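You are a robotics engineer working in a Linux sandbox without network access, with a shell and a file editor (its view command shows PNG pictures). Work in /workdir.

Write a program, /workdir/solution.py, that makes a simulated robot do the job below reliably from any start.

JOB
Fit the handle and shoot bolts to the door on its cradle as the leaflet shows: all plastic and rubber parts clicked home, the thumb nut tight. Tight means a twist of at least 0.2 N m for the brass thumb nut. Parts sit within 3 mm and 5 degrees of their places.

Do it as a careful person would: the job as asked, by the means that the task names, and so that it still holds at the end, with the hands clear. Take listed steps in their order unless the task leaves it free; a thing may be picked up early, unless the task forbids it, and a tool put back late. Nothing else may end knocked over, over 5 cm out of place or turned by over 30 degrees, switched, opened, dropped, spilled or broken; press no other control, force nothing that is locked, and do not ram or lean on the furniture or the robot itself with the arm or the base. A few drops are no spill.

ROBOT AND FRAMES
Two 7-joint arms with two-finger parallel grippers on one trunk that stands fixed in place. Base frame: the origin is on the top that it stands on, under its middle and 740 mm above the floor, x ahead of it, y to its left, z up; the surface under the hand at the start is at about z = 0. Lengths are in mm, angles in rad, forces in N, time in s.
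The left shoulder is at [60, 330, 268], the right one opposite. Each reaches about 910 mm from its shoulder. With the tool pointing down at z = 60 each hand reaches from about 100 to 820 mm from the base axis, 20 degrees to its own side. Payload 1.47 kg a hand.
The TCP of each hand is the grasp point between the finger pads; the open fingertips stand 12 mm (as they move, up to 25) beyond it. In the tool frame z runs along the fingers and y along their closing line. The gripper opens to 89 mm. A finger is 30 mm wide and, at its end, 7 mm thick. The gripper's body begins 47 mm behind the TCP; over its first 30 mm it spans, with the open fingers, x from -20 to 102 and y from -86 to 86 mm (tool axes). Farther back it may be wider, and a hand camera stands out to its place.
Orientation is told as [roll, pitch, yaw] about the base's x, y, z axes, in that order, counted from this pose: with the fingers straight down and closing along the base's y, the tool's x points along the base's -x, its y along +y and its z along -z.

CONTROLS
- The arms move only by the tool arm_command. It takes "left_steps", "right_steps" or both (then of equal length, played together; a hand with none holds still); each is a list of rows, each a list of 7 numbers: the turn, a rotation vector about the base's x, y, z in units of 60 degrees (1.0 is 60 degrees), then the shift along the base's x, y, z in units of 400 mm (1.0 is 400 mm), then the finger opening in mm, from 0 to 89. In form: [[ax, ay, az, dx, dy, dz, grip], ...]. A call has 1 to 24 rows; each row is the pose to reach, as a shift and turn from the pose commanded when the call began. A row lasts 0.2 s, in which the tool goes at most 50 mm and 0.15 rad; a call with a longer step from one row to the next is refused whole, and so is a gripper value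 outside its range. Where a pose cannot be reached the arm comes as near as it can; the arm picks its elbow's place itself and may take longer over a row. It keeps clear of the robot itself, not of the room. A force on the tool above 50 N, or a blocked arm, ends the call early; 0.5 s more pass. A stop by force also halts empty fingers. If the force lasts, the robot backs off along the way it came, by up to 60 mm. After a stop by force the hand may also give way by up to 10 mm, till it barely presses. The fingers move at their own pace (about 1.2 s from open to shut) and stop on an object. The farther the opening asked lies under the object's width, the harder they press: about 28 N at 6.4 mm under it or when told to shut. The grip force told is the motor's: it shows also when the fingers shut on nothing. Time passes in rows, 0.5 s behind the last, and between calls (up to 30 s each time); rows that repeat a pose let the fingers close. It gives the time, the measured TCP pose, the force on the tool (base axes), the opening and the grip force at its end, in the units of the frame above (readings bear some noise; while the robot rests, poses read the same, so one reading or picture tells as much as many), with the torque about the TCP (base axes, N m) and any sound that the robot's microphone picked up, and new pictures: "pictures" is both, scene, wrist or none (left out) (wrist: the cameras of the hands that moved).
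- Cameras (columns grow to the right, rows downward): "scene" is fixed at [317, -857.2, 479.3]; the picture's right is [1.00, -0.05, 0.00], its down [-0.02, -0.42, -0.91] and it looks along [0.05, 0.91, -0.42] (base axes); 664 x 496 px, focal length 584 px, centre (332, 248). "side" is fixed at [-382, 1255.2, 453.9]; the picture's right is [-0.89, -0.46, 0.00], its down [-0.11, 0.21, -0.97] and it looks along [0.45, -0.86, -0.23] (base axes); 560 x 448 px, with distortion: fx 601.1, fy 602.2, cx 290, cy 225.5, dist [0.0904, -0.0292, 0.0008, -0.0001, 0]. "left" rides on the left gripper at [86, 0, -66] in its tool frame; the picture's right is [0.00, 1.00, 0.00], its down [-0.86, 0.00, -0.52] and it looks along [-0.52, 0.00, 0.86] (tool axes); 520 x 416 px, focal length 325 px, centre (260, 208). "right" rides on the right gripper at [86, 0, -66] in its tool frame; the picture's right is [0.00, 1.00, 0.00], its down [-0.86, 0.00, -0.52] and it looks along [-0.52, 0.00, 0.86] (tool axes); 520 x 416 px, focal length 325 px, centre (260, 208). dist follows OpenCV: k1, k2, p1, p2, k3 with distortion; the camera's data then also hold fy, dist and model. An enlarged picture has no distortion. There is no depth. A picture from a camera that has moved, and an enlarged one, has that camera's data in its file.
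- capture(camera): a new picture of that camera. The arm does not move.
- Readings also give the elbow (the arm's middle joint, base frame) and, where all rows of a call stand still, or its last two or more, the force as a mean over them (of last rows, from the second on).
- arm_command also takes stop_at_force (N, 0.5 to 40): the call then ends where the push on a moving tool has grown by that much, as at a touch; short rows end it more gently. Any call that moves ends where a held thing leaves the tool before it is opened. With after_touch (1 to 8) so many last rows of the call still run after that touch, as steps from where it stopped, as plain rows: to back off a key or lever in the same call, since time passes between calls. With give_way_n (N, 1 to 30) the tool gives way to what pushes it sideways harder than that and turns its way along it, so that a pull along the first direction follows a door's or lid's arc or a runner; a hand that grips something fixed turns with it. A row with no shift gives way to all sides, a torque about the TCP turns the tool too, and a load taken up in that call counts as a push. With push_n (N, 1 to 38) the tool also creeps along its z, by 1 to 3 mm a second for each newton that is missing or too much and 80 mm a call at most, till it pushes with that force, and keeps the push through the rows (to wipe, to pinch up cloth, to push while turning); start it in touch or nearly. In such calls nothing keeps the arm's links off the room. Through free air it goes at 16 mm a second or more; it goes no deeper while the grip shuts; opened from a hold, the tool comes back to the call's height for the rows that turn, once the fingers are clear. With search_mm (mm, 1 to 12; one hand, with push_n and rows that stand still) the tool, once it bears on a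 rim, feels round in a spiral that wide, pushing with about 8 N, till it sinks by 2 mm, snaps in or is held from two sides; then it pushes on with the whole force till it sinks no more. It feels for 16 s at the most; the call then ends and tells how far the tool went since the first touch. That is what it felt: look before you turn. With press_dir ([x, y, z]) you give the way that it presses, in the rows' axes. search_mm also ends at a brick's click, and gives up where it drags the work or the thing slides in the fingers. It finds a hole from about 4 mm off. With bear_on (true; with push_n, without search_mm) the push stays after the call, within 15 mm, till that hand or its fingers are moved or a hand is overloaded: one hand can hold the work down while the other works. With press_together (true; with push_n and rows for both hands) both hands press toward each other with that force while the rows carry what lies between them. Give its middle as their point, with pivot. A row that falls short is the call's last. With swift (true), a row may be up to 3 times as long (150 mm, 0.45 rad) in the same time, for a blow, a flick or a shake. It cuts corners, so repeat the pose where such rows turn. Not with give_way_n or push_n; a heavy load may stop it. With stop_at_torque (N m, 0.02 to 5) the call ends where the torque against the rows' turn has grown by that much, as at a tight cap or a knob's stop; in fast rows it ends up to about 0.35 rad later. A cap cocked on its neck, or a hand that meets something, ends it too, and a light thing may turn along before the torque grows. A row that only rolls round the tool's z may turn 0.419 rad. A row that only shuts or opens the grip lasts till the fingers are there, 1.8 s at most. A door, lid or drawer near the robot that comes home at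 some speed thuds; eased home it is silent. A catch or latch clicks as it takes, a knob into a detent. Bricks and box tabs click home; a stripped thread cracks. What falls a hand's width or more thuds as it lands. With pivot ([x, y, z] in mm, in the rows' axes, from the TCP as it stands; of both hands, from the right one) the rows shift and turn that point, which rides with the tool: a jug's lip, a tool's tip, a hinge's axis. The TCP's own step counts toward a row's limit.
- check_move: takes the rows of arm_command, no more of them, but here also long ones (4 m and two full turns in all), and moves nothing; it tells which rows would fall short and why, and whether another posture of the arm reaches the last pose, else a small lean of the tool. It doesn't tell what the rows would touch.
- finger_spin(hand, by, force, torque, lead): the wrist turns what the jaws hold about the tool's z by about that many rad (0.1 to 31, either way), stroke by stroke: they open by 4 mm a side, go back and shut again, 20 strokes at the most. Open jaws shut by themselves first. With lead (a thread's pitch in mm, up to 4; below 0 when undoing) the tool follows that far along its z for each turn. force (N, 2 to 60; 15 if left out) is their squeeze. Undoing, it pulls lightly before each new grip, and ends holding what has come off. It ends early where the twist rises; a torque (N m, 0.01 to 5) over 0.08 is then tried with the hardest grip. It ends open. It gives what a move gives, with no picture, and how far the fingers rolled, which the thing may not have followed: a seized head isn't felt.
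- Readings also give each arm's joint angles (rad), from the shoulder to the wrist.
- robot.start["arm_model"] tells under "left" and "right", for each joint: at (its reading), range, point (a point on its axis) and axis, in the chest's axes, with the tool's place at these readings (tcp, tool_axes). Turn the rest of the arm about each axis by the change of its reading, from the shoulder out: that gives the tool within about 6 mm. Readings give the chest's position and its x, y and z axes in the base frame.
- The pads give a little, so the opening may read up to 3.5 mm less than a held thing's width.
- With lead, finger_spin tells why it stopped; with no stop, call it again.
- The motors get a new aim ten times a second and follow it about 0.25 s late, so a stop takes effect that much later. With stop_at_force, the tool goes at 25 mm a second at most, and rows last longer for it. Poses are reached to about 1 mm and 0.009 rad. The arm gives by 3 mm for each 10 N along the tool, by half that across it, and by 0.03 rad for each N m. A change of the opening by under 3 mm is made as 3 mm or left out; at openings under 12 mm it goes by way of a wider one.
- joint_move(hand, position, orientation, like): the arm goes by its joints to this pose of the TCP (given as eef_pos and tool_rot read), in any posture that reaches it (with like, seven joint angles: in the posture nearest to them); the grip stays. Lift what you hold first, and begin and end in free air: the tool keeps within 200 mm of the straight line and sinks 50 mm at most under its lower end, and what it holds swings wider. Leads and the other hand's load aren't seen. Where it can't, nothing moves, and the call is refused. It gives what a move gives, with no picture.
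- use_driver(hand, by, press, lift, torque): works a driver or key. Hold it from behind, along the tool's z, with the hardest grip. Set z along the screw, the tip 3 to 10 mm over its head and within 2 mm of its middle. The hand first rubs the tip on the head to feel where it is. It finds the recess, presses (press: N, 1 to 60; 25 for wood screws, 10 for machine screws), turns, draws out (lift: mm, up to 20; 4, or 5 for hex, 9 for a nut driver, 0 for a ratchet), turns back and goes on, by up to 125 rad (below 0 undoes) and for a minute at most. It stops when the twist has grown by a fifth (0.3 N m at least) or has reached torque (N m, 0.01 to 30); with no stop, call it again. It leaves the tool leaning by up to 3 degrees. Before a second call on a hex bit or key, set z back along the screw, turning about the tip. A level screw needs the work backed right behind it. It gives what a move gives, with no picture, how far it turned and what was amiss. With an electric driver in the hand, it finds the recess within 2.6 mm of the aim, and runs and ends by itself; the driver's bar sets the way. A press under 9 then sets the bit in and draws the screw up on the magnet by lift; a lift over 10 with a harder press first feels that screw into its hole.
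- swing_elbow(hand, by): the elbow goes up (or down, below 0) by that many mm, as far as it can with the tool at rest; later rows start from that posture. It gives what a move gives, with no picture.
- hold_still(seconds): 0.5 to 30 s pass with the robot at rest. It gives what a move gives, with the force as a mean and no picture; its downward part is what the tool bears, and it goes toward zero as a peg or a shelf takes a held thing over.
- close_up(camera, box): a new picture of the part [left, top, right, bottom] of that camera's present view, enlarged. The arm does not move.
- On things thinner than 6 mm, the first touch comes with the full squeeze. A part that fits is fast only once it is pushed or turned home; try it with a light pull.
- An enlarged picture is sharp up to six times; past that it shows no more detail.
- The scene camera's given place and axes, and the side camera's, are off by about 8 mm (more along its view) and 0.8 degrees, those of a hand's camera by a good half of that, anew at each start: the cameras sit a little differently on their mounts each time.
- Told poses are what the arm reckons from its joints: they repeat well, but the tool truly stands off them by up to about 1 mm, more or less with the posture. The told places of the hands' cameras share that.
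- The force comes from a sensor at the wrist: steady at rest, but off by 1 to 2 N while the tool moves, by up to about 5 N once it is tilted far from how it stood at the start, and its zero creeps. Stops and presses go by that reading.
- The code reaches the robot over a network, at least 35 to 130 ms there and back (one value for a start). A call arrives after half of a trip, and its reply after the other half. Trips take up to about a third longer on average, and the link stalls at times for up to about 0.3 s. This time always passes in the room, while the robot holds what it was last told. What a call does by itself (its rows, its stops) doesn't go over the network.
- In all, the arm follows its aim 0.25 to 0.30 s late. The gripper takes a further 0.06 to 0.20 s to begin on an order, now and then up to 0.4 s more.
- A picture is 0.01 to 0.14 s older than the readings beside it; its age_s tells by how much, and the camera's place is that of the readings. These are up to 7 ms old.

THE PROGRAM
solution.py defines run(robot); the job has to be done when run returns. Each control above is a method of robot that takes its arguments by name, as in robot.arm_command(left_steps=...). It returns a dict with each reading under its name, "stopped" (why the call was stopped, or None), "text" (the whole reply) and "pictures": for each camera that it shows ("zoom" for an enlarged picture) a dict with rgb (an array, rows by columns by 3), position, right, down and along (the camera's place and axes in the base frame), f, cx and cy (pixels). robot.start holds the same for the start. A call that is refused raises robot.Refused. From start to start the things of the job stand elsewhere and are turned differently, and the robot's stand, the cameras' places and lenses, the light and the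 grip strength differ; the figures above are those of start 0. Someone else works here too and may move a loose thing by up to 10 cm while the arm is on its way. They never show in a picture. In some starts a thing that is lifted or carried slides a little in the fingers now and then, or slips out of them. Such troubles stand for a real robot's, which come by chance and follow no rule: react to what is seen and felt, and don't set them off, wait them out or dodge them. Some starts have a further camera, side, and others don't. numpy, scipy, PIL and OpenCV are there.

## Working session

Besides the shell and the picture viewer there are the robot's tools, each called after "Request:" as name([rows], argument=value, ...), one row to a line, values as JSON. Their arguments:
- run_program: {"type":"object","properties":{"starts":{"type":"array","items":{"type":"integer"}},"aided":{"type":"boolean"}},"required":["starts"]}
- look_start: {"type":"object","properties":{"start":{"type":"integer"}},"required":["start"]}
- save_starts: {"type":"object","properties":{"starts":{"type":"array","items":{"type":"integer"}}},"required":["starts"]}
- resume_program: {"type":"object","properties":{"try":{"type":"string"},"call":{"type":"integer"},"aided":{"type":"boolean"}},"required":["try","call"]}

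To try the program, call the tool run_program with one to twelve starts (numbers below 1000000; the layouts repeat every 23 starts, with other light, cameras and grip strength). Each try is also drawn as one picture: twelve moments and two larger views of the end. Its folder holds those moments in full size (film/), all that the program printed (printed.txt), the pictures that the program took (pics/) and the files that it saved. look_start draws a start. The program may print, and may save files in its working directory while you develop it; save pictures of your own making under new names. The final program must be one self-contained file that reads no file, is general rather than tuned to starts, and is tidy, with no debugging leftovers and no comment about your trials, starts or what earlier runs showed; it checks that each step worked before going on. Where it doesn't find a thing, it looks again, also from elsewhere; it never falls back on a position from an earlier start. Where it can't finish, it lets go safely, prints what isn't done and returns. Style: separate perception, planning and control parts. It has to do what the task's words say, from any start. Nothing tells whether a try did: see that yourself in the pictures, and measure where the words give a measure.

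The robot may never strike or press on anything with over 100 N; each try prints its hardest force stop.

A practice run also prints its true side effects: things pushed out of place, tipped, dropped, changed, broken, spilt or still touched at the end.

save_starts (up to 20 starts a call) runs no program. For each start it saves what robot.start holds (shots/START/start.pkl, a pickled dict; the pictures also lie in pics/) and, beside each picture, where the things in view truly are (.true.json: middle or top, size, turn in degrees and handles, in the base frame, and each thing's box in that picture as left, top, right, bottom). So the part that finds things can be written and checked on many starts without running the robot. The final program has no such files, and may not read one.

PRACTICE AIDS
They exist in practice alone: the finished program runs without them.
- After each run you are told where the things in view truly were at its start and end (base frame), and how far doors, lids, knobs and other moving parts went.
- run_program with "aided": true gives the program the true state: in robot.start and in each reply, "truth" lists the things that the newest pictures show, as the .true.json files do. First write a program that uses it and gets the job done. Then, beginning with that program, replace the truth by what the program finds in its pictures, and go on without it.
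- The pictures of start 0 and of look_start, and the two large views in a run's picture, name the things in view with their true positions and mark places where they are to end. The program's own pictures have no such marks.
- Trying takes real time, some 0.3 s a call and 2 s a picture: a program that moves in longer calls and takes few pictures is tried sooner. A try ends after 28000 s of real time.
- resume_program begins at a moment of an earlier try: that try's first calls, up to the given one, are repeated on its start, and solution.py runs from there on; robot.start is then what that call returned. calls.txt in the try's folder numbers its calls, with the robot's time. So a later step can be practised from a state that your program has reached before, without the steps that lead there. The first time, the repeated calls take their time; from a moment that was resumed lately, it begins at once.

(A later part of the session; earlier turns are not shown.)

Request:
run_program(starts=[6,12,13,15])

```text
start 6: the program ran to its end; ended at 634 s after 405 calls; force stops 0; side effects: none; picture: runs/029_start6/film.png
truly, at the start (base frame, mm): door handle middle [486.0, 272.0, 43.0], turned 116.0 degrees; loft door panel middle [449.0, 23.0, 13.0], turned -89.0 degrees; bolt crank middle [124.0, 235.0, 8.0], turned 40.0 degrees; shoot bolt middle [315.0, 317.0, 19.0], turned -4.0 degrees; shoot bolt middle [311.0, 272.0, 19.0], turned -4.0 degrees; spindle washer middle [393.0, -234.0, 23.0], turned -91.0 degrees; spindle bush middle [176.0, 51.0, 7.0], turned -125.0 degrees; push-on clip middle [237.0, 50.0, 18.0], turned -94.0 degrees; door buffer middle [491.0, -195.0, 8.0], turned -67.0 degrees; push-on clip middle [582.0, -336.0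, 6.0], turned 1.0 degrees; door buffer middle [117.0, -173.0, 8.0], turned 110.0 degrees; bolt guide middle [364.0, -456.0, 7.0], turned 118.0 degrees; bolt guide middle [514.0, -341.0, 7.0], turned 56.0 degrees; bolt guide middle [175.0, -91.0, 10.0], turned 163.0 degrees; bolt guide middle [224.0, -452.0, 7.0], turned -160.0 degrees; brass thumb nut middle [279.0, -233.0, 21.0], turned 134.0 degrees
truly, at the end (base frame, mm): door handle middle [256.0, 69.0, 30.0], turned -95.0 degrees; loft door panel middle [449.0, 23.0, 13.0], turned -89.0 degrees; bolt crank middle [124.0, 235.0, 8.0], turned 40.0 degrees; shoot bolt middle [315.0, 317.0, 19.0], turned -4.0 degrees; shoot bolt middle [311.0, 272.0, 19.0], turned -4.0 degrees; spindle washer middle [393.0, -234.0, 23.0], turned -91.0 degrees; spindle bush middle [176.0, 51.0, 7.0], turned -125.0 degrees; push-on clip middle [112.0, 124.0, 6.0], turned -109.0 degrees; door buffer middle [491.0, -195.0, 8.0], turned -67.0 degrees; push-on clip middle [582.0, -336.0, 6.0], turned 1.0 degrees; door buffer middle [117.0, -173.0, 8.0], turned 110.0 degrees; bolt guide middle [364.0, -456.0, 7.0], turned 118.0 degrees; bolt guide middle [514.0, -341.0, 7.0], turned 56.0 degrees; bolt guide middle [175.0, -91.0, 10.0], turned 163.0 degrees; bolt guide middle [224.0, -452.0, 7.0], turned -160.0 degrees; brass thumb nut middle [279.0, -233.0, 21.0], turned 134.0 degrees

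END calls 405 sim 634.2 real 804 cpu 242

start 12: the program ran to its end; ended at 1398 s after 852 calls; force stops 0; side effects: none; picture: runs/029_start12/film.png
truly, at the start (base frame, mm): door handle middle [502.0, 519.0, 43.0], turned 61.0 degrees; loft door panel middle [454.0, 125.0, 13.0], turned -90.0 degrees; bolt crank middle [507.0, 388.0, 8.0], turned 58.0 degrees; shoot bolt middle [329.0, 464.0, 19.0], turned -2.0 degrees; shoot bolt middle [327.0, 418.0, 19.0], turned -2.0 degrees; spindle washer middle [410.0, -136.0, 23.0], turned -90.0 degrees; spindle bush middle [484.0, -199.0, 7.0], turned -140.0 degrees; push-on clip middle [320.0, -298.0, 6.0], turned 130.0 degrees; door buffer middle [495.0, -119.0, 8.0], turned 77.0 degrees; push-on clip middle [336.0, 74.0, 18.0], turned 72.0 degrees; door buffer middle [121.0, -20.0, 8.0], turned 64.0 degrees; bolt guide middle [114.0, 64.0, 7.0], turned 22.0 degrees; bolt guide middle [127.0, -89.0, 7.0], turned -64.0 degrees; bolt guide middle [121.0, -223.0, 7.0], turned -116.0 degrees; bolt guide middle [154.0, 114.0, 7.0], turned -81.0 degrees; brass thumb nut middle [343.0, -205.0, 21.0], turned 76.0 degrees
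truly, at the end (base frame, mm): door handle middle [260.0, 94.0, 55.0], turned -90.0 degrees; loft door panel middle [279.0, 125.0, 65.0], turned -90.0 degrees; bolt crank middle [260.0, 125.0, 74.0], turned -90.0 degrees; shoot bolt middle [240.0, 220.0, 72.0], turned 90.0 degrees; shoot bolt middle [280.0, 31.0, 72.0], turned -90.0 degrees; spindle washer middle [260.0, 125.0, 83.0], turned -14.0 degrees; spindle bush middle [260.0, 125.0, 59.0], turned 174.0 degrees; push-on clip middle [280.0, 125.0, 80.0], turned -125.0 degrees; door buffer middle [321.0, -25.0, 69.0], turned -76.0 degrees; push-on clip middle [240.0, 125.0, 80.0], turned 89.0 degrees; door buffer middle [321.0, 275.0, 69.0], turned -20.0 degrees; bolt guide middle [240.0, 195.0, 73.0], turned 90.0 degrees; bolt guide middle [240.0, 265.0, 73.0], turned -90.0 degrees; bolt guide middle [280.0, -15.0, 73.0], turned -90.0 degrees; bolt guide middle [280.0, 55.0, 73.0], turned -90.0 degrees; brass thumb nut middle [260.0, 125.0, 91.0], turned 91.0 degrees

END calls 852 sim 1397.5 real 1498 cpu 191

start 13: the program ran to its end; ended at 1436 s after 809 calls; force stops 0; side effects: none; picture: runs/029_start13/film.png
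truly, at the start (base frame, mm): door handle middle [468.0, 129.0, 43.0], turned 117.0 degrees; loft door panel middle [447.0, -173.0, 13.0], turned -87.0 degrees; bolt crank middle [96.0, -146.0, 8.0], turned 153.0 degrees; shoot bolt middle [298.0, 176.0, 19.0], turned -6.0 degrees; shoot bolt middle [294.0, 130.0, 19.0], turned -6.0 degrees; spindle washer middle [410.0, -436.0, 23.0], turned -90.0 degrees; spindle bush middle [475.0, -389.0, 7.0], turned 74.0 degrees; push-on clip middle [156.0, -236.0, 7.0], turned -120.0 degrees; door buffer middle [118.0, -586.0, 8.0], turned -11.0 degrees; push-on clip middle [260.0, -605.0, 6.0], turned -93.0 degrees; door buffer middle [525.0, -462.0, 8.0], turned 164.0 degrees; bolt guide middle [63.0, -504.0, 7.0], turned 86.0 degrees; bolt guide middle [319.0, -639.0, 7.0], turned -136.0 degrees; bolt guide middle [551.0, -548.0, 7.0], turned 29.0 degrees; bolt guide middle [597.0, -409.0, 7.0], turned 97.0 degrees; brass thumb nut middle [259.0, -478.0, 21.0], turned -86.0 degrees
truly, at the end (base frame, mm): door handle middle [260.0, -206.0, 55.0], turned -90.0 degrees; loft door panel middle [279.0, -175.0, 65.0], turned -90.0 degrees; bolt crank middle [260.0, -175.0, 74.0], turned 90.0 degrees; shoot bolt middle [280.0, -270.0, 72.0], turned -90.0 degrees; shoot bolt middle [240.0, -80.0, 72.0], turned 90.0 degrees; spindle washer middle [260.0, -175.0, 83.0], turned 44.0 degrees; spindle bush middle [260.0, -175.0, 59.0], turned 55.0 degrees; push-on clip middle [280.0, -175.0, 80.0], turned 173.0 degrees; door buffer middle [321.0, -325.0, 69.0], turned 56.0 degrees; push-on clip middle [240.0, -175.0, 80.0], turned 45.0 degrees; door buffer middle [321.0, -25.0, 69.0], turned -9.0 degrees; bolt guide middle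 [240.0, -35.0, 73.0], turned 90.0 degrees; bolt guide middle [240.0, -105.0, 73.0], turned 90.0 degrees; bolt guide middle [280.0, -315.0, 73.0], turned -90.0 degrees; bolt guide middle [280.0, -245.0, 73.0], turned 90.0 degrees; brass thumb nut middle [260.0, -175.0, 91.0], turned -24.0 degrees

END calls 809 sim 1436.1 real 1560 cpu 177

start 15: the program ran to its end; ended at 2187 s after 1270 calls; force stops 0; side effects: none; picture: runs/029_start15/film.png
truly, at the start (base frame, mm): door handle middle [256.0, 488.0, 43.0], turned 16.0 degrees; loft door panel middle [449.0, 114.0, 13.0], turned -91.0 degrees; bolt crank middle [481.0, 565.0, 8.0], turned -2.0 degrees; shoot bolt middle [349.0, 415.0, 19.0], turned -3.0 degrees; shoot bolt middle [347.0, 369.0, 19.0], turned -3.0 degrees; spindle washer middle [410.0, -136.0, 23.0], turned -90.0 degrees; spindle bush middle [168.0, -58.0, 7.0], turned -64.0 degrees; push-on clip middle [603.0, -114.0, 6.0], turned -105.0 degrees; door buffer middle [159.0, 118.0, 8.0], turned -1.0 degrees; push-on clip middle [239.0, -26.0, 18.0], turned -37.0 degrees; door buffer middle [507.0, -328.0, 8.0], turned 40.0 degrees; bolt guide middle [104.0, 67.0, 7.0], turned -99.0 degrees; bolt guide middle [164.0, 64.0, 7.0], turned -154.0 degrees; bolt guide middle [85.0, -2.0, 7.0], turned -153.0 degrees; bolt guide middle [114.0, -225.0, 7.0], turned -143.0 degrees; brass thumb nut middle [350.0, -315.0, 7.0], turned 42.0 degrees
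truly, at the end (base frame, mm): door handle middle [260.0, 93.0, 55.0], turned -90.0 degrees; loft door panel middle [279.0, 125.0, 65.0], turned -90.0 degrees; bolt crank middle [260.0, 125.0, 74.0], turned 90.0 degrees; shoot bolt middle [240.0, 220.0, 72.0], turned 90.0 degrees; shoot bolt middle [281.0, 31.0, 72.0], turned -90.0 degrees; spindle bush middle [260.0, 125.0, 59.0], turned -169.0 degrees; push-on clip middle [280.0, 125.0, 80.0], turned -31.0 degrees; door buffer middle [321.0, -25.0, 69.0], turned 60.0 degrees; push-on clip middle [240.0, 125.0, 80.0], turned -63.0 degrees; door buffer middle [320.0, 275.0, 69.0], turned -162.0 degrees; bolt guide middle [240.0, 195.0, 73.0], turned 90.0 degrees; bolt guide middle [239.0, 265.0, 73.0], turned -90.0 degrees; bolt guide middle [280.0, 55.0, 73.0], turned -90.0 degrees; bolt guide middle [280.0, -15.0, 73.0], turned -90.0 degrees; brass thumb nut middle [260.0, 125.0, 91.0], turned 34.0 degrees; round die middle [243.0, 764.0, 39.0], turned -90.0 degrees

END calls 1270 sim 2187.1 real 2300 cpu 420
```

```bash
cd /workdir && python dev/v.py 29 6 125 330 2 | cut -c1-230 | grep -v "^  scan" | head -120
```

```text
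#76 t125.9 arm_c  l 108.7,133.0,83.7 0.0,-0.173,1.834 F0.1,0.0,0.1 g22.8/0
  > fit Fit([112.0 127.1 0.0 y-164.9 t0.2] s0.89 n153) f057 share (0.93) misfit 0.9
126 == fit_parts handle (B[258.3 25.6 12.0 y-89.9 t0.0])
126 == inspect handle@[498.2 244.8 0.0 y117.1 t0.1]
#78 t127.7 joint  l 312.7,125.1,145.7 -0.074,0.044,2.794 F0.4,0.3,0.5 g22.8/0
#79 t129.1 joint  l 489.9,278.3,202.3 0.0,0.246,-2.619 F-0.4,0.5,0.4 g22.8/0
  > pose_from_one Fit([500.1 244.3 0.0 y116.6 t0.2] s0.65 n378) f058 share (0.80) misfit 2.6
  < journey (0.78 Grip(l [499.8 244.1 78.5 y26.6 t179.8] w8/24 room53.0 hold[-0.0, 0.0, 53.0]) Grip(l [258.3 25.6 91.0 y-179.9 t180.0] w8/17 room44.0 hold[-0.0, -0.0, 53.0] -> [258.3 25.6 12.5 y-89.9 t0.0])) 0.4s
#81 t131.6 joint  l 499.6,243.8,133.6 0.0,0.005,-2.676 F0.1,0.0,0.0 g22.8/0
  > fit Fit([499.1 244.3 0.0 y115.5 t0.4] s0.63 n390) f059 share (0.75) misfit 1.4
#83 t134.8 arm_c {saf: 5} l 498.5,244.6,78.1 -0.002,0.004,-2.7 F0.1,-0.2,0.0 g22.8/0
#84 t136.0 arm_c  l 498.6,244.6,78.5 -0.002,0.005,-2.7 F0.3,-0.4,0.5 g8.0/28
#85 t137.0 arm_c  l 498.1,243.9,108.3 0.0,0.004,-2.7 F0.0,0.1,-1.8 g8.0/27
137 FORCED handle error
#86 t137.9 arm_c  l 498.2,244.6,137.9 -0.002,0.004,-2.7 F0.4,0.3,-1.6 g8.0/28
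#87 t141.8 joint  l 257.8,21.3,127.3 0.0,0.002,0.005 F0.0,-0.1,-1.5 g8.0/28
  > pose_in_hand Fit([257.4 21.7 48.5 y-89.6 t0.1] s0.46 n293) f060 share (0.50) misfit 0.7
  > fit Fit([274.4 25.7 0.0 y-0.0 t0.0] s0.36 n328) f061
  seat shift [1.09 1.13 0.  ]
#89 t143.0 arm_c  l 259.7,22.3,117.0 0.002,0.002,-0.002 F-0.1,-0.1,-1.6 g8.0/28
#90 t144.2 arm_c {saf: 3} l 260.4,21.8,107.3 -0.003,-0.007,-0.002 F0.0,-0.1,-1.4 g8.0/28
#91 t145.4 arm_c {saf: 3} l 259.3,22.2,102.6 -0.009,0.0,-0.002 F0.1,0.2,-1.4 g8.0/28 STOP 3 (left hand): F
#92 t146.8 arm_c {'push_n': 6, 'give_way_n': 1.5} l 260.1,23.0,100.3 -0.016,-0.003,-0.002 F0.9,0.7,1.6 g8.0/28
#93 t147.7 arm_c  l 260.0,23.4,100.2 -0.012,-0.002,-0.002 F0.8,1.2,1.1 g8.0/28
#94 t148.7 arm_c {saf: 3} l 260.0,24.0,100.5 -0.011,0.0,-0.004 F-0.3,0.6,-0.7 g8.0/28 STOP 2 (left hand): F
149   < lower False 0.0s
#95 t149.6 arm_c  l 259.7,22.9,125.2 -0.011,-0.002,-0.002 F0.1,0.0,-1.5 g8.0/28
#96 t150.5 arm_c  l 259.9,23.1,155.1 -0.007,0.003,-0.004 F0.2,0.0,-1.5 g8.0/28
#97 t151.4 joint  l 258.3,21.5,127.5 0.0,-0.003,-0.002 F-0.3,0.0,-1.3 g8.0/28
  > pose_in_hand Fit([258.1 21.9 48.6 y-89.9 t0.3] s0.47 n294) f062 share (0.51) misfit 0.3
  > fit Fit([274.3 25.4 0.0 y0.0 t0.0] s0.39 n340) f063
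  seat shift [1.04 0.82 0.  ]
#99 t152.6 arm_c  l 260.7,21.6,116.7 -0.004,0.002,-0.002 F-0.1,-0.3,-1.3 g8.0/28
#100 t153.8 arm_c {saf: 3} l 261.6,22.2,107.4 -0.005,0.004,-0.002 F0.0,0.1,-1.3 g8.0/28
#101 t155.1 arm_c {saf: 3} l 261.8,21.8,102.3 -0.005,0.004,-0.003 F0.0,0.0,-1.8 g8.0/28 STOP 3 (left hand): F
#102 t156.5 arm_c {'push_n': 6, 'give_way_n': 1.5} l 261.4,22.4,101.1 -0.007,-0.002,0.0 F-0.6,1.4,3.6 g8.0/28
#103 t157.3 arm_c  l 261.5,22.7,101.0 -0.005,0.0,0.0 F0.3,1.0,0.2 g8.0/28
#104 t158.3 arm_c {saf: 3} l 261.4,22.9,101.2 -0.003,-0.002,0.0 F0.1,0.1,-1.4 g8.0/28 STOP 2 (left hand): F
158   < lower False 0.0s
#105 t159.3 arm_c  l 261.3,22.2,126.3 -0.005,-0.002,0.0 F0.1,0.1,-1.5 g8.0/27
#106 t160.3 arm_c  l 261.5,22.3,156.5 -0.005,-0.002,0.0 F0.3,-0.2,-1.2 g8.0/28
#107 t161.3 joint  l 257.5,20.7,127.8 0.0,0.002,0.0 F-0.2,-0.1,-1.8 g8.0/28
  > pose_in_hand Fit([257.5 21.0 49.0 y-89.6 t0.3] s0.47 n298) f064 share (0.48) misfit 1.0
  > fit Fit([274.7 25.5 0.0 y-0.0 t0.0] s0.36 n330) f065
  seat shift [1.39 0.89 0.  ]
#109 t162.5 arm_c  l 259.0,22.1,117.0 0.0,0.002,0.002 F0.0,0.0,-1.0 g8.0/28
#110 t163.7 arm_c {saf: 3} l 258.8,21.0,107.4 0.007,0.009,-0.007 F0.0,-0.4,-1.3 g8.0/28
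#111 t164.9 arm_c {saf: 3} l 259.0,21.9,102.0 0.0,0.012,-0.009 F0.3,0.9,-0.5 g8.0/28 STOP 3 (left hand): F
#112 t166.3 arm_c {'push_n': 6, 'give_way_n': 1.5} l 259.1,22.3,101.5 -0.005,0.011,-0.01 F0.1,1.7,3.5 g8.0/28
#113 t167.2 arm_c  l 259.2,22.4,101.5 -0.004,0.012,-0.009 F0.1,0.9,0.3 g8.0/28
#114 t168.2 arm_c {saf: 3} l 259.0,22.4,101.7 0.0,0.012,-0.008 F-0.2,0.3,-1.4 g8.0/28 STOP 2 (left hand): F
168   < lower False 0.0s
#115 t169.0 arm_c  l 259.3,23.1,126.2 -0.002,0.012,-0.008 F0.3,0.2,-1.4 g8.0/28
169 == recover left
#116 t169.8 arm_c  l 258.9,22.8,156.3 0.0,0.012,-0.008 F-0.1,0.1,-1.8 g8.0/28
  < placement Grip(l [524.9 380.5 79.8 y-90.4 t179.6] w10/19 room54.1 hold[0.4, 0.3, 53.2]) 0.3s
#117 t172.9 joint  l 524.8,378.8,185.4 0.005,0.009,1.562 F-0.1,0.0,-1.3 g8.0/28
#118 t174.5 arm_c  l 525.5,382.0,185.2 -0.005,0.007,1.562 F0.4,-0.2,-1.2 g8.0/28
#119 t175.4 arm_c  l 524.2,380.1,183.9 0.004,0.002,1.571 F0.2,0.2,-1.4 g8.0/28
#120 t176.4 arm_c  l 525.4,381.0,120.1 0.002,0.014,1.564 F0.1,0.1,-1.6 g8.0/28
#121 t179.0 arm_c {saf: 3} l 524.9,380.9,82.4 0.005,0.014,1.564 F0.0,0.0,-1.1 g8.0/28 STOP 10 (left hand): F
#122 t180.2 arm_c  l 524.9,380.9,82.4 0.005,0.014,1.564 F-0.1,0.1,0.1 g19.5/0
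#123 t181.2 arm_c  l 524.9,381.6,137.1 0.003,0.014,1.564 F0.1,-0.3,0.0 g19.5/0
181 the handle did not go into its place
181 == inspect handle@[524.2 379.9 3.6 y-0.0 t0.4]
#124 t182.5 joint  l 558.1,373.2,205.4 -0.002,0.245,1.827 F-0.2,0.2,0.0 g19.5/0
  > pose_from_one Fit([525.4 380.9 -0.0 y-1.0 t0.2] s0.69 n378) f066 share (0.76) misfit 4.0
#126 t186.2 joint  l 607.6,394.4,196.4 0.0,-0.052,-2.882 F-0.2,0.0,0.4 g19.5/0
  > pose_from_two Fit([525.5 380.3 1.4 y-0.7 t0.4] s0.66 n804) f067 f068 share (0.76 0.92) misfit 1.7
  < journey (0.57 Grip(l [525.9 380.6 79.9 y-0.7 t179.6] w8/24 room54.3 hold[-0.0, -0.0, 53.0]) Grip(l [258.3 25.6 91.0 y-89.9 t180.0] w8/17 room44.0 hold[-0.0, -0.0, 53.0] -> [258.3 25.6 12.5 y-89.9 t0.0])) 0.1s
#128 t195.2 joint  l 526.3,380.6,135.9 0.0,-0.005,3.128 F-0.3,0.2,0.1 g19.5/0
#129 t196.3 arm_c  l 526.2,380.4,135.2 0.001,-0.005,3.128 F0.0,0.1,0.2 g23.5/0
  > fit Fit([525.0 380.4 1.4 y-0.6 t0.3] s0.74 n341) f069 share (0.98) misfit 0.7
#131 t199.6 arm_c {saf: 5} l 525.2,380.9,80.0 0.005,0.0,3.128 F-0.2,0.1,0.4 g23.5/0
#132 t201.0 arm_c  l 525.2,380.8,80.0 0.007,0.0,3.127 F0.4,-0.5,0.3 g8.0/28
#133 t201.8 arm_c  l 524.3,380.6,109.6 0.007,-0.002,3.127 F0.2,0.2,-1.4 g8.0/28
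#134 t202.9 arm_c  l 524.1,380.5,174.3 0.007,-0.003,3.128 F-0.1,-0.1,-1.6 g8.0/28
#135 t205.1 joint  l 427.8,142.7,187.9 0.005,-0.001,2.311 F0.0,0.1,-1.2 g8.0/29
#136 t206.7 joint  l 258.4,25.7,189.9 0.002,-0.003,1.571 F0.4,0.1,-1.6 g8.0/28
#137 t208.5 arm_c  l 258.4,25.3,126.0 -0.002,0.0,1.573 F0.0,-0.1,-1.7 g8.0/28
  > pose_in_hand Fit([259.6 27.9 48.1 y-89.8 t1.4] s0.68 n234) f070 share (0.94) misfit 3.2
  > fit Fit([275.4 25.1 0.0 y0.3 t0.0] s0.47 n291) f071
  seat shift [2.05 0.39 0.  ]
#139 t209.7 arm_c  l 259.7,25.4,115.2 0.0,0.024,1.573 F0.4,0.0,-1.7 g8.0/28
#140 t210.9 arm_c {saf: 3} l 258.9,25.3,105.9 0.0,0.024,1.573 F0.3,-0.1,-1.4 g8.0/28
#141 t212.2 arm_c {saf: 3} l 259.0,24.9,98.5 -0.001,0.024,1.573 F0.5,-0.2,-0.4 g8.0/28 STOP 4 (left hand): F
#142 t213.8 arm_c {'push_n': 6, 'give_way_n': 1.5} l 259.7,26.1,94.2 0.0,0.03,1.569 F1.0,3.7,2.9 g8.0/28
#143 t214.7 arm_c  l 259.6,26.1,94.3 -0.002,0.028,1.569 F1.3,2.3,1.2 g8.0/28
#144 t215.7 arm_c {saf: 3} l 259.2,25.9,94.3 -0.004,0.026,1.569 F1.1,1.1,-0.8 g8.0/28 STOP 2 (left hand): F
216   < lower False 0.0s
#145 t216.5 arm_c  l 258.8,24.2,119.9 -0.002,0.028,1.567 F0.3,-0.5,-1.1 g8.0/28
#146 t217.4 arm_c  l 259.1,24.8,149.3 -0.002,0.028,1.569 F0.3,-0.5,-0.9 g8.0/29
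#147 t218.4 joint  l 258.6,25.1,155.6 -0.002,-0.002,1.569 F-0.1,0.1,-1.8 g8.0/28
#148 t219.4 arm_c  l 258.4,26.7,125.1 0.002,0.007,1.578 F0.0,-0.1,-1.5 g8.0/28
  > pose_in_hand Fit([259.4 28.8 47.1 y-89.3 t1.2] s0.58 n233) f072 share (0.90) misfit 0.7
  > fit Fit([275.4 25.2 0.0 y0.3 t0.0] s0.48 n285) f073
  seat shift [2.08 0.48 0.  ]
#150 t220.5 arm_c  l 259.3,27.0,114.1 0.002,0.019,1.562 F0.1,0.0,-1.4 g8.0/28
#151 t221.7 arm_c {saf: 3} l 259.4,26.2,105.1 0.007,0.028,1.564 F-0.1,0.1,-1.5 g8.0/28
#152 t223.1 arm_c {saf: 3} l 259.4,26.3,98.6 0.006,0.026,1.564 F0.0,-0.1,-1.0 g8.0/28 STOP 4 (left hand): F
#153 t224.5 arm_c {'push_n': 6, 'give_way_n': 1.5} l 259.8,27.4,92.8 -0.002,0.033,1.574 F0.6,4.4,4.1 g8.0/28
#154 t225.3 arm_c  l 260.0,27.2,93.0 0.0,0.032,1.573 F-0.5,3.2,1.9 g8.0/28
#155 t226.3 arm_c {saf: 3} l 259.4,26.9,93.2 -0.001,0.03,1.573 F0.1,1.1,-0.8 g8.0/28 STOP 1 (left hand): F
226   < lower False 0.0s
#156 t227.2 arm_c  l 259.4,26.1,118.1 -0.001,0.03,1.573 F0.5,0.0,-1.8 g8.0/28
#157 t228.1 arm_c  l 259.4,26.4,147.9 -0.001,0.03,1.573 F-0.1,0.2,-1.7 g8.0/28
#158 t228.9 joint  l 258.8,25.3,156.0 0.004,0.004,1.573 F0.0,0.1,-1.7 g8.0/28
#159 t229.8 arm_c  l 258.1,26.2,125.1 -0.002,-0.004,1.573 F-0.2,0.0,-1.4 g8.0/28
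  > pose_in_hand Fit([259.0 28.9 47.1 y-89.7 t1.8] s0.63 n232) f074 share (0.84) misfit 0.7
  > fit Fit([275.1 24.9 -0.0 y0.3 t0.0] s0.45 n286) f075
  seat shift [1.82 0.21 0.  ]
#161 t230.8 arm_c  l 258.8,23.3,113.6 -0.002,0.026,1.564 F0.0,0.0,-1.3 g8.0/28
#162 t231.8 arm_c {saf: 3} l 259.7,24.3,105.1 0.0,0.024,1.572 F0.1,-0.1,-1.5 g8.0/28
#163 t233.4 arm_c {saf: 3} l 259.4,24.2,94.5 0.004,0.03,1.573 F0.0,0.0,-1.5 g8.0/28 STOP 4 (left hand): F
#164 t234.8 arm_c {'push_n': 6, 'give_way_n': 1.5} l 260.0,23.5,92.6 0.003,0.032,1.572 F-0.9,0.5,4.2 g8.0/28
#165 t235.6 arm_c  l 260.1,23.4,92.6 0.003,0.032,1.572 F-0.2,0.3,2.5 g8.0/27
#166 t236.5 arm_c {saf: 3} l 259.9,23.6,92.7 0.003,0.03,1.573 F0.3,-0.2,-1.7 g8.0/29 STOP 1 (left hand): F
236   < lower False 0.0s
#167 t237.4 arm_c  l 260.1,24.1,117.4 0.005,0.03,1.573 F-0.3,-0.2,-1.6 g8.0/28
237 == recover left
```

```bash
cd /workdir && python dev/v.py 29 6 237 640 2 | cut -c1-230 | grep -v "^  scan" | grep -v "joint  \|arm_c  " | head -110
```

```text
237 == recover left
  < placement Grip(l [524.9 379.2 79.1 y-0.1 t178.5] w10/19 room53.2 hold[1.0, -0.8, 52.5]) 0.3s
  < placement Grip(l [539.8 406.6 79.1 y-60.1 t178.5] w2/11 room53.6 hold[1.0, -0.8, 53.0]) 0.3s
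  < placement Grip(l [541.1 352.7 79.1 y59.9 t178.5] w2/11 room53.6 hold[1.0, -0.8, 53.0]) 0.3s
#176 t252.1 arm_c {saf: 3} l 541.1,351.7,24.6 -0.004,0.028,-2.102 F-0.3,-0.1,1.1 g0.0/22 STOP 21 (left hand): F
254 the handle did not go into its place
254 == inspect handle@[540.0 352.0 -53.5 y59.7 t0.3]
  > pose_from_one Fit([591.5 325.3 11.8 y-87.2 t81.9] s0.06 n444) f076 share (0.00) misfit 184.1
  > pose_from_two Fit([591.4 325.3 11.7 y-88.2 t81.8] s0.05 n649) f077 f078 share (0.00 0.01) misfit 184.1
259   < inspect False 8.2s
302 == inspect handle@[301.6 105.2 8.8 y-96.1 t77.8]
  > pose_from_one Fit([301.3 96.8 20.8 y-95.2 t77.7] s0.49 n388) f079 share (0.62) misfit 15.5
  > pose_from_two Fit([301.2 97.0 21.3 y-95.4 t77.5] s0.54 n784) f080 f081 share (0.62 0.44) misfit 1.7
314   < inspect False 9.8s
370 == inspect handle@[299.6 96.0 22.8 y-95.8 t77.9]
  > pose_from_one Fit([300.2 97.3 21.8 y-94.8 t77.9] s0.41 n337) f082 share (0.55) misfit 2.5
  > pose_from_two Fit([300.2 97.3 21.6 y-95.0 t76.4] s0.45 n734) f083 f084 share (0.56 0.47) misfit 2.7
383   < inspect False 10.6s
394 == inspect handle@[305.3 95.8 8.8 y-95.3 t78.1]
  > pose_from_one Fit([290.6 13.3 24.8 y-93.3 t82.0] s0.28 n254) f085 share (0.32) misfit 105.5
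  > pose_from_two Fit([300.3 100.0 14.5 y-94.7 t71.3] s0.46 n586) f086 f087 share (0.65 0.42) misfit 16.1
406   < inspect False 10.0s
625 no handle was found
634 NOT DONE: put the handle into its nest; lay the door on the cradle; click the bush home; put the crank on the spindle; put the shoot bolts on their pins; click the clips home; click the guides home; put the washer on; tighten 
```

```bash
cd /workdir && for s in 12 13 15; do echo START $s; python dev/v.py 29 $s 0 9999 2 | awk '/FORCED handle/{f=1} /done: lay the door/{f=0} f' | cut -c1-200 | grep -v "^  scan" | grep -v "joint  \|arm_c  \|seat shift\|> fit" | head -60; done
```

```text
START 12
137 FORCED handle error
  > pose_in_hand Fit([258.3 117.6 50.1 y-89.7 t1.0] s0.72 n237) f060 share (0.83) misfit 1.5
#94 t144.6 arm_c {saf: 3} l 260.5,122.1,109.3 0.0,-0.012,1.564 F-0.1,0.6,-1.7 g8.0/28
#95 t146.1 arm_c {saf: 3} l 261.3,122.1,99.7 0.009,-0.014,1.572 F0.5,1.1,-1.2 g8.0/28 STOP 4 (left hand): F
#96 t147.5 arm_c {'push_n': 6, 'give_way_n': 1.5} l 260.2,124.3,97.5 0.007,-0.007,1.574 F0.4,1.2,0.4 g8.0/28
#98 t149.1 arm_c {saf: 3} l 260.1,124.7,97.4 0.009,-0.009,1.573 F0.2,0.6,-1.6 g8.0/28 STOP 2 (left hand): F
149   < lower False 0.0s
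  > pose_in_hand Fit([258.6 118.4 48.7 y-90.4 t1.4] s0.72 n238) f062 share (0.82) misfit 1.4
#104 t153.6 arm_c {saf: 3} l 259.8,123.5,107.8 0.007,-0.024,1.564 F0.2,0.2,-1.6 g8.0/28
#105 t155.0 arm_c {saf: 3} l 261.0,123.9,97.3 0.007,-0.024,1.566 F0.4,0.4,-1.8 g8.0/28 STOP 4 (left hand): F
#106 t156.4 arm_c {'push_n': 6, 'give_way_n': 1.5} l 260.7,124.6,95.7 0.007,-0.019,1.566 F0.1,2.7,2.5 g8.0/28
#108 t158.2 arm_c {saf: 3} l 260.6,124.9,95.8 0.007,-0.024,1.564 F0.2,0.1,-1.5 g8.0/28 STOP 2 (left hand): F
158   < lower False 0.0s
  > pose_in_hand Fit([258.8 117.9 49.3 y-90.2 t1.5] s0.66 n241) f064 share (0.72) misfit 0.6
#114 t162.6 arm_c {saf: 3} l 260.1,121.9,108.3 0.007,-0.03,1.566 F0.1,0.5,-1.8 g8.0/28
#115 t164.2 arm_c {saf: 3} l 260.7,121.4,97.2 0.007,-0.03,1.566 F0.5,0.5,-1.6 g8.0/28 STOP 5 (left hand): F
#116 t165.6 arm_c {'push_n': 6, 'give_way_n': 1.5} l 261.4,121.2,92.1 0.007,-0.025,1.566 F-0.7,1.8,2.2 g8.0/28
168 == inspect handle@[259.8 121.5 12.0 y-89.7 t0.2]
  > pose_from_one Fit([259.6 117.6 12.0 y-90.3 t0.1] s0.63 n373) f067 share (0.94) misfit 4.2
  > pose_from_two Fit([259.7 113.1 13.8 y-90.1 t6.5] s0.73 n797) f068 f069 share (0.97 0.79) misfit 11.5
  < journey (0.47 Grip(l [259.8 122.0 91.8 y-90.1 t173.5] w8/24 room42.0 hold[0.0, 0.0, 53.0]) Grip(l [258.8 125.5 91.0 y-90.1 t180.0] w8/17 room44.0 hold[-0.0, 0.0, 53.0] -> [258.8 125.5 12.5 y-90.1 
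#128 t187.3 arm_c {saf: 5} l 260.1,122.0,91.8 0.002,0.118,1.567 F0.3,0.5,-0.1 g23.6/0
  > pose_in_hand Fit([257.6 124.4 47.9 y-90.1 t1.4] s0.60 n247) f073 share (0.71) misfit 2.7
#136 t194.1 arm_c {saf: 3} l 261.2,124.9,105.7 -0.004,-0.023,1.567 F0.5,0.3,-1.6 g8.0/28
#137 t195.5 arm_c {saf: 3} l 261.0,124.4,97.3 0.004,-0.021,1.565 F0.0,0.4,-1.7 g8.0/28 STOP 4 (left hand): F
#138 t196.9 arm_c {'push_n': 6, 'give_way_n': 1.5} l 260.8,124.1,91.5 0.003,-0.017,1.565 F0.0,0.5,0.3 g8.0/28
200 == inspect handle@[259.3 125.2 12.0 y-90.1 t0.2]
  > pose_from_one Fit([259.8 124.7 12.0 y-90.1 t0.1] s0.77 n356) f076 share (0.98) misfit 0.7
  > pose_from_two Fit([259.8 124.4 12.5 y-90.3 t0.0] s0.75 n740) f077 f078 share (0.97 0.82) misfit 0.8
205 done: put the handle into its nest
205 == clear_cradle
  > find_door Fit([449.5 124.5 -0.0 y-0.1 t0.3] s0.81 n654) f081
  > best_fit Fit([449.4 124.5 -0.0 y-0.1 t0.4] s0.81 n654) f082
218 FORCED door error
218 == carry_door [449.4 124.5 -0.0 y-0.1 t0.4] [273.8 129.0 52.0 y-0.1 t0.0]
#163 t232.7 arm_c {saf: 6} l 428.0,303.7,32.3 0.01,-0.178,3.138 F0.2,0.6,-0.1 g17.6/0 r 476.0,-53.5,31.3 -0.005,0.0,-0.003 F-0.3,-0.2,-0.2 g18.0/0
#170 t242.0 arm_c {saf: 8} l 253.3,309.3,98.0 0.003,-0.176,3.142 F-0.3,1.5,-0.3 g2.0/24 r 300.8,-49.1,96.7 -0.002,-0.003,-0.002 F-0.4,-1.5,-0.3 g2.0/25 STOP 13 (right hand): F
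#171 t243.0 arm_c {saf: 8} l 253.5,309.2,98.1 0.0,-0.178,3.14 F-0.6,0.8,0.6 g2.0/25 r 300.7,-49.1,96.6 -0.002,-0.002,-0.004 F-0.8,-0.8,0.3 g2.0/25 STOP 2 (left hand): F
#176 t250.1 arm_c {saf: 6} l 427.3,304.4,36.1 0.004,-0.188,-3.138 F-0.1,1.2,-3.8 g2.0/25 r 475.7,-54.2,36.1 -0.005,0.007,0.0 F-0.1,-0.7,-1.6 g2.0/25 STOP 5 (right hand): F
252 the door caught on the spindle
  > find_door Fit([448.6 124.4 0.1 y-0.0 t0.4] s0.81 n659) f087
  > best_fit Fit([448.6 124.5 0.0 y-0.0 t0.5] s0.81 n659) f088
262 == clear_cradle
265 == fit_parts handle (B[258.8 125.5 12.0 y-90.1 t0.0])
265 == inspect handle@[259.6 125.6 12.0 y-90.1 t0.0]
  > pose_from_one Fit([260.2 124.7 12.0 y-89.7 t0.1] s0.74 n332) f089 share (0.88) misfit 1.5
  > pose_from_two Fit([259.9 124.9 12.6 y-90.0 t0.3] s0.71 n672) f090 f091 share (0.75 0.78) misfit 0.8
273 == carry_door [448.6 124.5 0.0 y-0.0 t0.5] [273.8 124.5 52.0 y-0.1 t0.0]
#202 t293.5 arm_c {saf: 6} l 427.5,303.0,31.0 0.0,-0.178,-3.138 F0.0,0.4,-0.3 g18.0/0 r 475.1,-53.8,30.6 -0.004,0.007,0.002 F-0.4,-0.2,0.3 g18.0/0
#206 t301.1 arm_c {saf: 6} l 427.1,303.4,52.7 0.0,-0.178,-3.138 F-0.2,0.2,0.8 g0.0/23 r 474.6,-55.8,50.8 -0.017,0.007,0.0 F-0.2,0.4,-3.9 g2.4/26 STOP 17 (left hand): F
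304 the door met something on its way
  > find_door Fit([450.5 118.8 94.6 y-8.2 t0.0] s0.13 n607) f096
  > best_fit Fit([449.1 120.6 0.0 y-0.1 t0.5] s0.77 n574) f097
314 == clear_cradle
317 == fit_parts handle (B[258.8 125.5 12.0 y-90.1 t0.0])
317 == inspect handle@[259.6 125.5 12.0 y-90.1 t0.0]
  > pose_from_one Fit([260.3 124.8 12.0 y-89.7 t0.1] s0.72 n320) f098 share (0.88) misfit 1.4
  > pose_from_two Fit([260.1 125.0 12.4 y-89.8 t0.3] s0.70 n671) f099 f100 share (0.78 0.75) misfit 0.6
325 == carry_door [449.1 120.6 0.0 y-0.1 t0.5] [273.8 124.5 52.0 y-0.1 t0.0]
#233 t344.5 arm_c {saf: 6} l 427.6,300.5,32.1 0.007,-0.182,3.138 F0.2,0.3,0.2 g18.0/0 r 475.4,-57.8,30.0 -0.005,0.007,-0.001 F-0.4,0.0,-0.4 g18.0/0
START 13
124 FORCED handle error
  > pose_in_hand Fit([259.6 -181.0 47.8 y-89.9 t0.7] s0.79 n218) f056 share (0.81) misfit 2.5
#74 t132.9 arm_c {saf: 3} l 260.6,-178.3,107.6 0.002,-0.009,1.569 F-0.2,0.2,-1.4 g8.0/28
#75 t134.2 arm_c {saf: 3} l 259.9,-177.7,100.5 -0.002,-0.021,1.569 F0.0,0.0,-1.4 g8.0/28 STOP 4 (left hand): F
#76 t135.7 arm_c {'push_n': 6, 'give_way_n': 1.5} l 260.1,-176.0,97.9 -0.002,-0.011,1.568 F0.1,3.1,3.0 g8.0/28
#78 t137.7 arm_c {saf: 3} l 259.4,-176.4,97.6 0.002,-0.017,1.566 F0.0,0.2,-1.5 g8.0/28 STOP 2 (left hand): F
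138   < lower False 0.0s
  > pose_in_hand Fit([259.2 -181.6 47.1 y-89.5 t1.1] s0.68 n244) f058 share (0.76) misfit 0.4
#85 t143.7 arm_c {saf: 3} l 259.5,-176.0,106.5 0.0,-0.019,1.562 F0.0,0.1,-1.4 g8.0/28
#86 t145.2 arm_c {saf: 3} l 260.2,-176.4,96.7 -0.003,-0.014,1.571 F0.1,0.1,-1.6 g8.0/28 STOP 4 (left hand): F
#87 t146.7 arm_c {'push_n': 6, 'give_way_n': 1.5} l 260.2,-176.4,92.0 -0.002,-0.007,1.571 F-0.3,1.8,2.4 g8.0/28
150 == inspect handle@[259.9 -179.2 12.0 y-90.0 t0.0]
  > pose_from_one Fit([259.9 -180.8 12.0 y-90.7 t0.3] s0.67 n372) f061 share (0.96) misfit 2.0
  > pose_from_two Fit([260.0 -184.7 13.3 y-90.5 t5.7] s0.70 n780) f062 f063 share (0.96 0.79) misfit 9.7
  < journey (0.72 Grip(l [260.1 -176.9 91.4 y89.5 t174.3] w8/24 room42.3 hold[0.0, -0.0, 53.0]) Grip(l [259.5 -175.1 91.0 y90.1 t180.0] w8/17 room44.2 hold[-0.0, 0.0, 53.0] -> [259.5 -175.1 12.5 y-89.
#99 t170.3 arm_c {saf: 5} l 260.9,-177.3,90.7 0.0,-0.103,-1.572 F-0.1,0.1,0.1 g23.6/0
  > pose_in_hand Fit([260.2 -175.4 46.4 y-90.2 t0.1] s0.74 n184) f067 share (0.73) misfit 0.7
#107 t177.8 arm_c {saf: 3} l 260.2,-175.2,105.5 0.002,0.002,-1.565 F0.0,0.3,-1.5 g8.0/28
#108 t179.2 arm_c {saf: 3} l 259.9,-175.3,90.7 0.002,0.0,-1.565 F0.1,-0.6,-0.6 g8.0/28
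181 == inspect handle@[260.2 -176.2 12.1 y-90.3 t0.1]
  > pose_from_one Fit([259.9 -175.5 12.0 y-90.3 t0.2] s0.77 n338) f070 share (0.96) misfit 0.8
  > pose_from_two Fit([260.0 -175.6 12.1 y-90.3 t0.1] s0.76 n717) f071 f072 share (0.96 0.83) misfit 0.4
187 done: put the handle into its nest
187 == clear_cradle
  > find_door Fit([442.8 -175.0 0.1 y2.7 t0.3] s0.86 n589) f075
  > best_fit Fit([442.8 -175.0 0.1 y2.7 t0.4] s0.86 n589) f076
203 FORCED door error
203 == carry_door [442.8 -175.0 0.1 y2.7 t0.4] [274.5 -171.5 52.0 y0.1 t0.0]
#132 t217.4 arm_c {saf: 6} l 434.3,5.5,29.4 -0.005,0.003,0.042 F0.0,0.1,0.1 g17.7/0 r 455.4,-352.6,33.5 0.009,-0.178,-3.096 F0.2,-0.6,0.0 g18.1/0
#139 t227.3 arm_c {saf: 8} l 275.3,9.0,96.5 0.004,0.002,0.0 F0.7,-0.7,-2.6 g2.1/25 r 278.9,-348.9,97.4 -0.005,-0.178,-3.14 F-0.5,0.2,-2.8 g2.1/25 STOP 13 (right hand): F
#140 t228.8 arm_c {saf: 8} l 274.8,7.7,88.7 0.002,0.002,0.0 F1.5,-2.5,-2.4 g2.1/25 r 279.1,-350.1,89.2 0.002,-0.178,-3.14 F-1.4,0.3,-2.0 g2.1/25 STOP 4 (left hand): F
  > find_door Fit([274.6 -172.3 55.2 y0.1 t0.9] s0.79 n663) f081
  > best_fit Fit([274.6 -172.3 55.2 y0.1 t1.0] s0.79 n662) f082
243 == carry_door [442.8 -175.0 0.1 y2.7 t0.4] [274.5 -176.0 52.0 y0.1 t0.0]
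#159 t260.8 arm_c {saf: 6} l 275.3,6.3,89.4 0.016,-0.002,0.002 F0.0,0.0,0.2 g18.1/0 r 279.4,-351.5,84.3 -0.019,-0.175,-3.135 F0.2,-0.3,0.1 g18.1/0
#166 t269.1 arm_c {saf: 8} l 275.7,3.4,88.4 -0.005,0.005,0.002 F-0.1,0.2,-2.8 g2.1/25 r 279.4,-354.8,90.2 0.0,-0.175,-3.141 F0.1,-0.5,-2.7 g2.1/24 STOP 14 (right hand): F
#167 t270.2 arm_c {saf: 8} l 275.1,3.3,87.1 -0.005,0.005,0.003 F0.1,0.5,-2.5 g2.1/24 r 279.6,-354.7,90.3 0.0,-0.173,-3.14 F-0.1,-0.6,-1.9 g2.1/25 STOP 2 (right hand): F
  > find_door Fit([274.4 -176.0 52.0 y0.2 t0.1] s0.80 n665) f087
  > best_fit Fit([274.4 -176.0 52.0 y0.2 t0.2] s0.80 n665) f088
START 15
137 FORCED handle error
  > pose_in_hand Fit([260.6 123.4 50.0 y-90.1 t0.5] s0.63 n342) f060 share (0.52) misfit 0.9
#92 t145.2 arm_c {saf: 3} l 263.1,121.1,109.5 0.007,-0.18,3.129 F0.0,0.1,-1.7 g7.9/28
#93 t146.7 arm_c {saf: 3} l 263.4,121.8,99.3 0.007,-0.178,3.138 F0.2,0.2,-1.7 g7.9/28 STOP 5 (left hand): F
#94 t148.2 arm_c {'push_n': 6, 'give_way_n': 1.5} l 263.9,123.3,97.3 0.017,-0.178,3.137 F0.0,1.0,1.2 g7.9/28
#96 t150.1 arm_c {saf: 3} l 263.1,123.8,97.0 0.016,-0.178,3.137 F0.0,0.3,-1.7 g7.9/28 STOP 2 (left hand): F
150   < lower False 0.0s
  > pose_in_hand Fit([260.7 123.0 49.8 y-90.2 t0.7] s0.63 n348) f062 share (0.54) misfit 0.7
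#102 t155.2 arm_c {saf: 3} l 262.9,122.1,108.5 0.005,-0.188,3.14 F0.2,0.1,-2.0 g7.9/28
#103 t156.7 arm_c {saf: 3} l 262.7,122.5,99.0 0.005,-0.188,3.14 F0.2,0.2,-2.0 g7.9/28 STOP 5 (left hand): F
#104 t158.1 arm_c {'push_n': 6, 'give_way_n': 1.5} l 263.1,123.5,97.2 0.01,-0.178,3.136 F0.9,0.7,0.9 g7.9/28
#106 t160.0 arm_c {saf: 3} l 262.8,124.4,96.9 0.008,-0.178,3.136 F0.0,0.1,-1.8 g7.9/28 STOP 2 (left hand): F
160   < lower False 0.0s
  > pose_in_hand Fit([261.2 122.7 49.7 y-90.2 t1.1] s0.61 n325) f064 share (0.57) misfit 1.0
#112 t165.1 arm_c {saf: 3} l 265.8,120.7,108.6 -0.004,-0.197,3.138 F0.1,0.1,-1.9 g7.9/27
#113 t166.6 arm_c {saf: 3} l 265.6,121.9,99.1 -0.004,-0.197,3.138 F0.2,0.3,-1.8 g7.9/28 STOP 5 (left hand): F
#114 t168.1 arm_c {'push_n': 6, 'give_way_n': 1.5} l 265.7,122.4,98.1 0.005,-0.196,3.138 F0.8,0.9,1.4 g7.9/28
#116 t169.9 arm_c {saf: 3} l 265.1,122.8,98.5 0.0,-0.199,3.136 F0.1,0.3,-1.9 g7.9/28 STOP 2 (left hand): F
170   < lower False 0.0s
171 == recover left
  < placement Grip(l [585.5 503.7 80.1 y90.0 t168.8] w10/19 room52.5 hold[0.9, -1.3, 54.0]) 0.6s
#121 t180.2 arm_c {saf: 3} l 585.0,504.5,79.3 -0.006,-0.188,-1.569 F0.0,0.1,-1.5 g7.9/28 STOP 10 (left hand): F
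183 the handle did not go into its place
183 == inspect handle@[583.8 501.3 0.2 y0.1 t0.4]
  > pose_from_one Fit([585.9 501.3 -0.0 y0.5 t0.2] s0.77 n376) f066 share (0.86) misfit 2.2
  > pose_from_two Fit([585.8 501.4 0.4 y0.3 t0.1] s0.69 n778) f067 f068 share (0.86 0.70) misfit 0.5
  < journey (0.85 Grip(l [585.9 501.5 78.8 y0.3 t179.9] w8/24 room53.3 hold[-0.0, -0.0, 53.0]) Grip(l [260.3 126.1 90.9 y-90.2 t180.0] w8/17 room44.0 hold[0.0, -0.0, 53.0] -> [260.3 126.1 12.5 y-90.2 
#131 t203.6 arm_c {saf: 5} l 585.9,501.6,78.5 0.002,0.0,-3.129 F0.1,-0.2,-0.3 g23.8/0
210 == recover left
211 the left hand did not get there: stopped in row 6 (left hand): the held thing left the tool; the commanded pose is now the measured one
211 == inspect handle@[585.7 502.2 -35.0 y0.7 t0.1]
  > pose_from_one Fit([687.0 492.5 11.8 y19.0 t82.0] s0.41 n250) f070 share (0.44) misfit 130.7
  > pose_from_two Fit([611.3 471.8 62.4 y24.2 t136.0] s0.30 n494) f071 f072 share (0.51 0.22) misfit 155.3
216   < inspect False 8.3s
369 == inspect handle@[604.9 467.6 8.8 y22.1 t77.9]
  > pose_from_one Fit([605.1 467.3 8.8 y22.0 t77.9] s0.57 n405) f073 share (0.70) misfit 0.6
  > pose_from_two Fit([605.1 467.1 9.0 y22.2 t77.3] s0.54 n773) f074 f075 share (0.70 0.84) misfit 1.1
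  < journey (10.84 Grip(l [628.2 410.5 42.1 y112.2 t157.3] w8/24 room13.6 hold[-0.0, -6.1, 71.2]) Grip(l [522.1 -237.5 42.9 y112.2 t157.3] w8/17 room14.4 hold[-0.0, -6.1, 71.2] -> [499.0 -181.0 9.8 y2
#250 t405.5 arm_c {saf: 5} l 628.1,410.4,41.5 -0.003,-0.396,-1.184 F0.2,0.2,-0.2 g24.1/0
415 == recover left
416 the fingers don't hold the handle as they should
416 == inspect handle@[499.6 -181.6 -1.4 y22.2 t77.3]
  > pose_from_one Fit([606.3 -159.8 11.8 y39.1 t82.0] s0.06 n429) f077 share (0.00) misfit 123.4
  > pose_from_two Fit([531.7 -101.8 58.7 y-83.9 t132.1] s0.08 n472) f078 f079 share (0.00 0.00) misfit 130.7
423   < inspect False 9.0s
577 == inspect handle@[485.5 386.2 8.8 y68.0 t77.9]
  > pose_from_one Fit([485.2 383.2 15.8 y60.8 t77.9] s0.41 n455) f080 share (0.48) misfit 13.4
  > pose_from_two Fit([481.0 386.9 8.5 y63.6 t65.9] s0.65 n820) f081 f082 share (0.71 0.81) misfit 17.9
  < journey (3.55 Grip(l [420.9 417.7 48.9 y-24.8 t124.1] w8/24 room2.0 hold[0.0, -4.9, 53.0]) Grip(l [251.0 126.1 90.6 y179.8 t170.0] w8/17 room41.9 hold[-0.0, -4.9, 53.0] -> [260.3 126.1 12.5 y-90.2
#372 t605.1 arm_c {saf: 5} l 419.9,418.5,49.7 0.035,0.977,2.716 F-0.1,0.1,0.7 g24.1/0
  > pose_in_hand Fit([261.4 127.4 47.2 y-90.0 t0.7] s0.60 n315) f084 share (0.61) misfit 1.7
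#381 t615.5 arm_c {saf: 3} l 250.0,126.1,105.5 -0.007,-0.178,-0.01 F0.0,0.2,-1.6 g7.9/28
#382 t617.0 arm_c {saf: 3} l 250.6,126.0,95.8 -0.013,-0.18,-0.009 F0.2,0.0,-1.4 g7.9/28 STOP 4 (left hand): F
#383 t618.5 arm_c {'push_n': 6, 'give_way_n': 1.5} l 250.5,127.2,93.0 -0.018,-0.183,-0.007 F0.8,-1.9,-0.8 g7.9/28
#385 t620.4 arm_c {saf: 3} l 250.5,127.4,91.2 -0.021,-0.183,-0.005 F0.4,-1.2,-1.9 g7.9/28 STOP 1 (left hand): F
623 == inspect handle@[261.2 126.1 12.0 y-89.2 t0.1]
  > pose_from_one Fit([261.3 126.3 12.0 y-89.4 t0.2] s0.72 n379) f087 share (0.77) misfit 0.4
  > pose_from_two Fit([260.9 126.0 12.8 y-89.4 t0.2] s0.70 n779) f088 f089 share (0.75 0.79) misfit 1.0
630 done: put the handle into its nest
630 == clear_cradle
```

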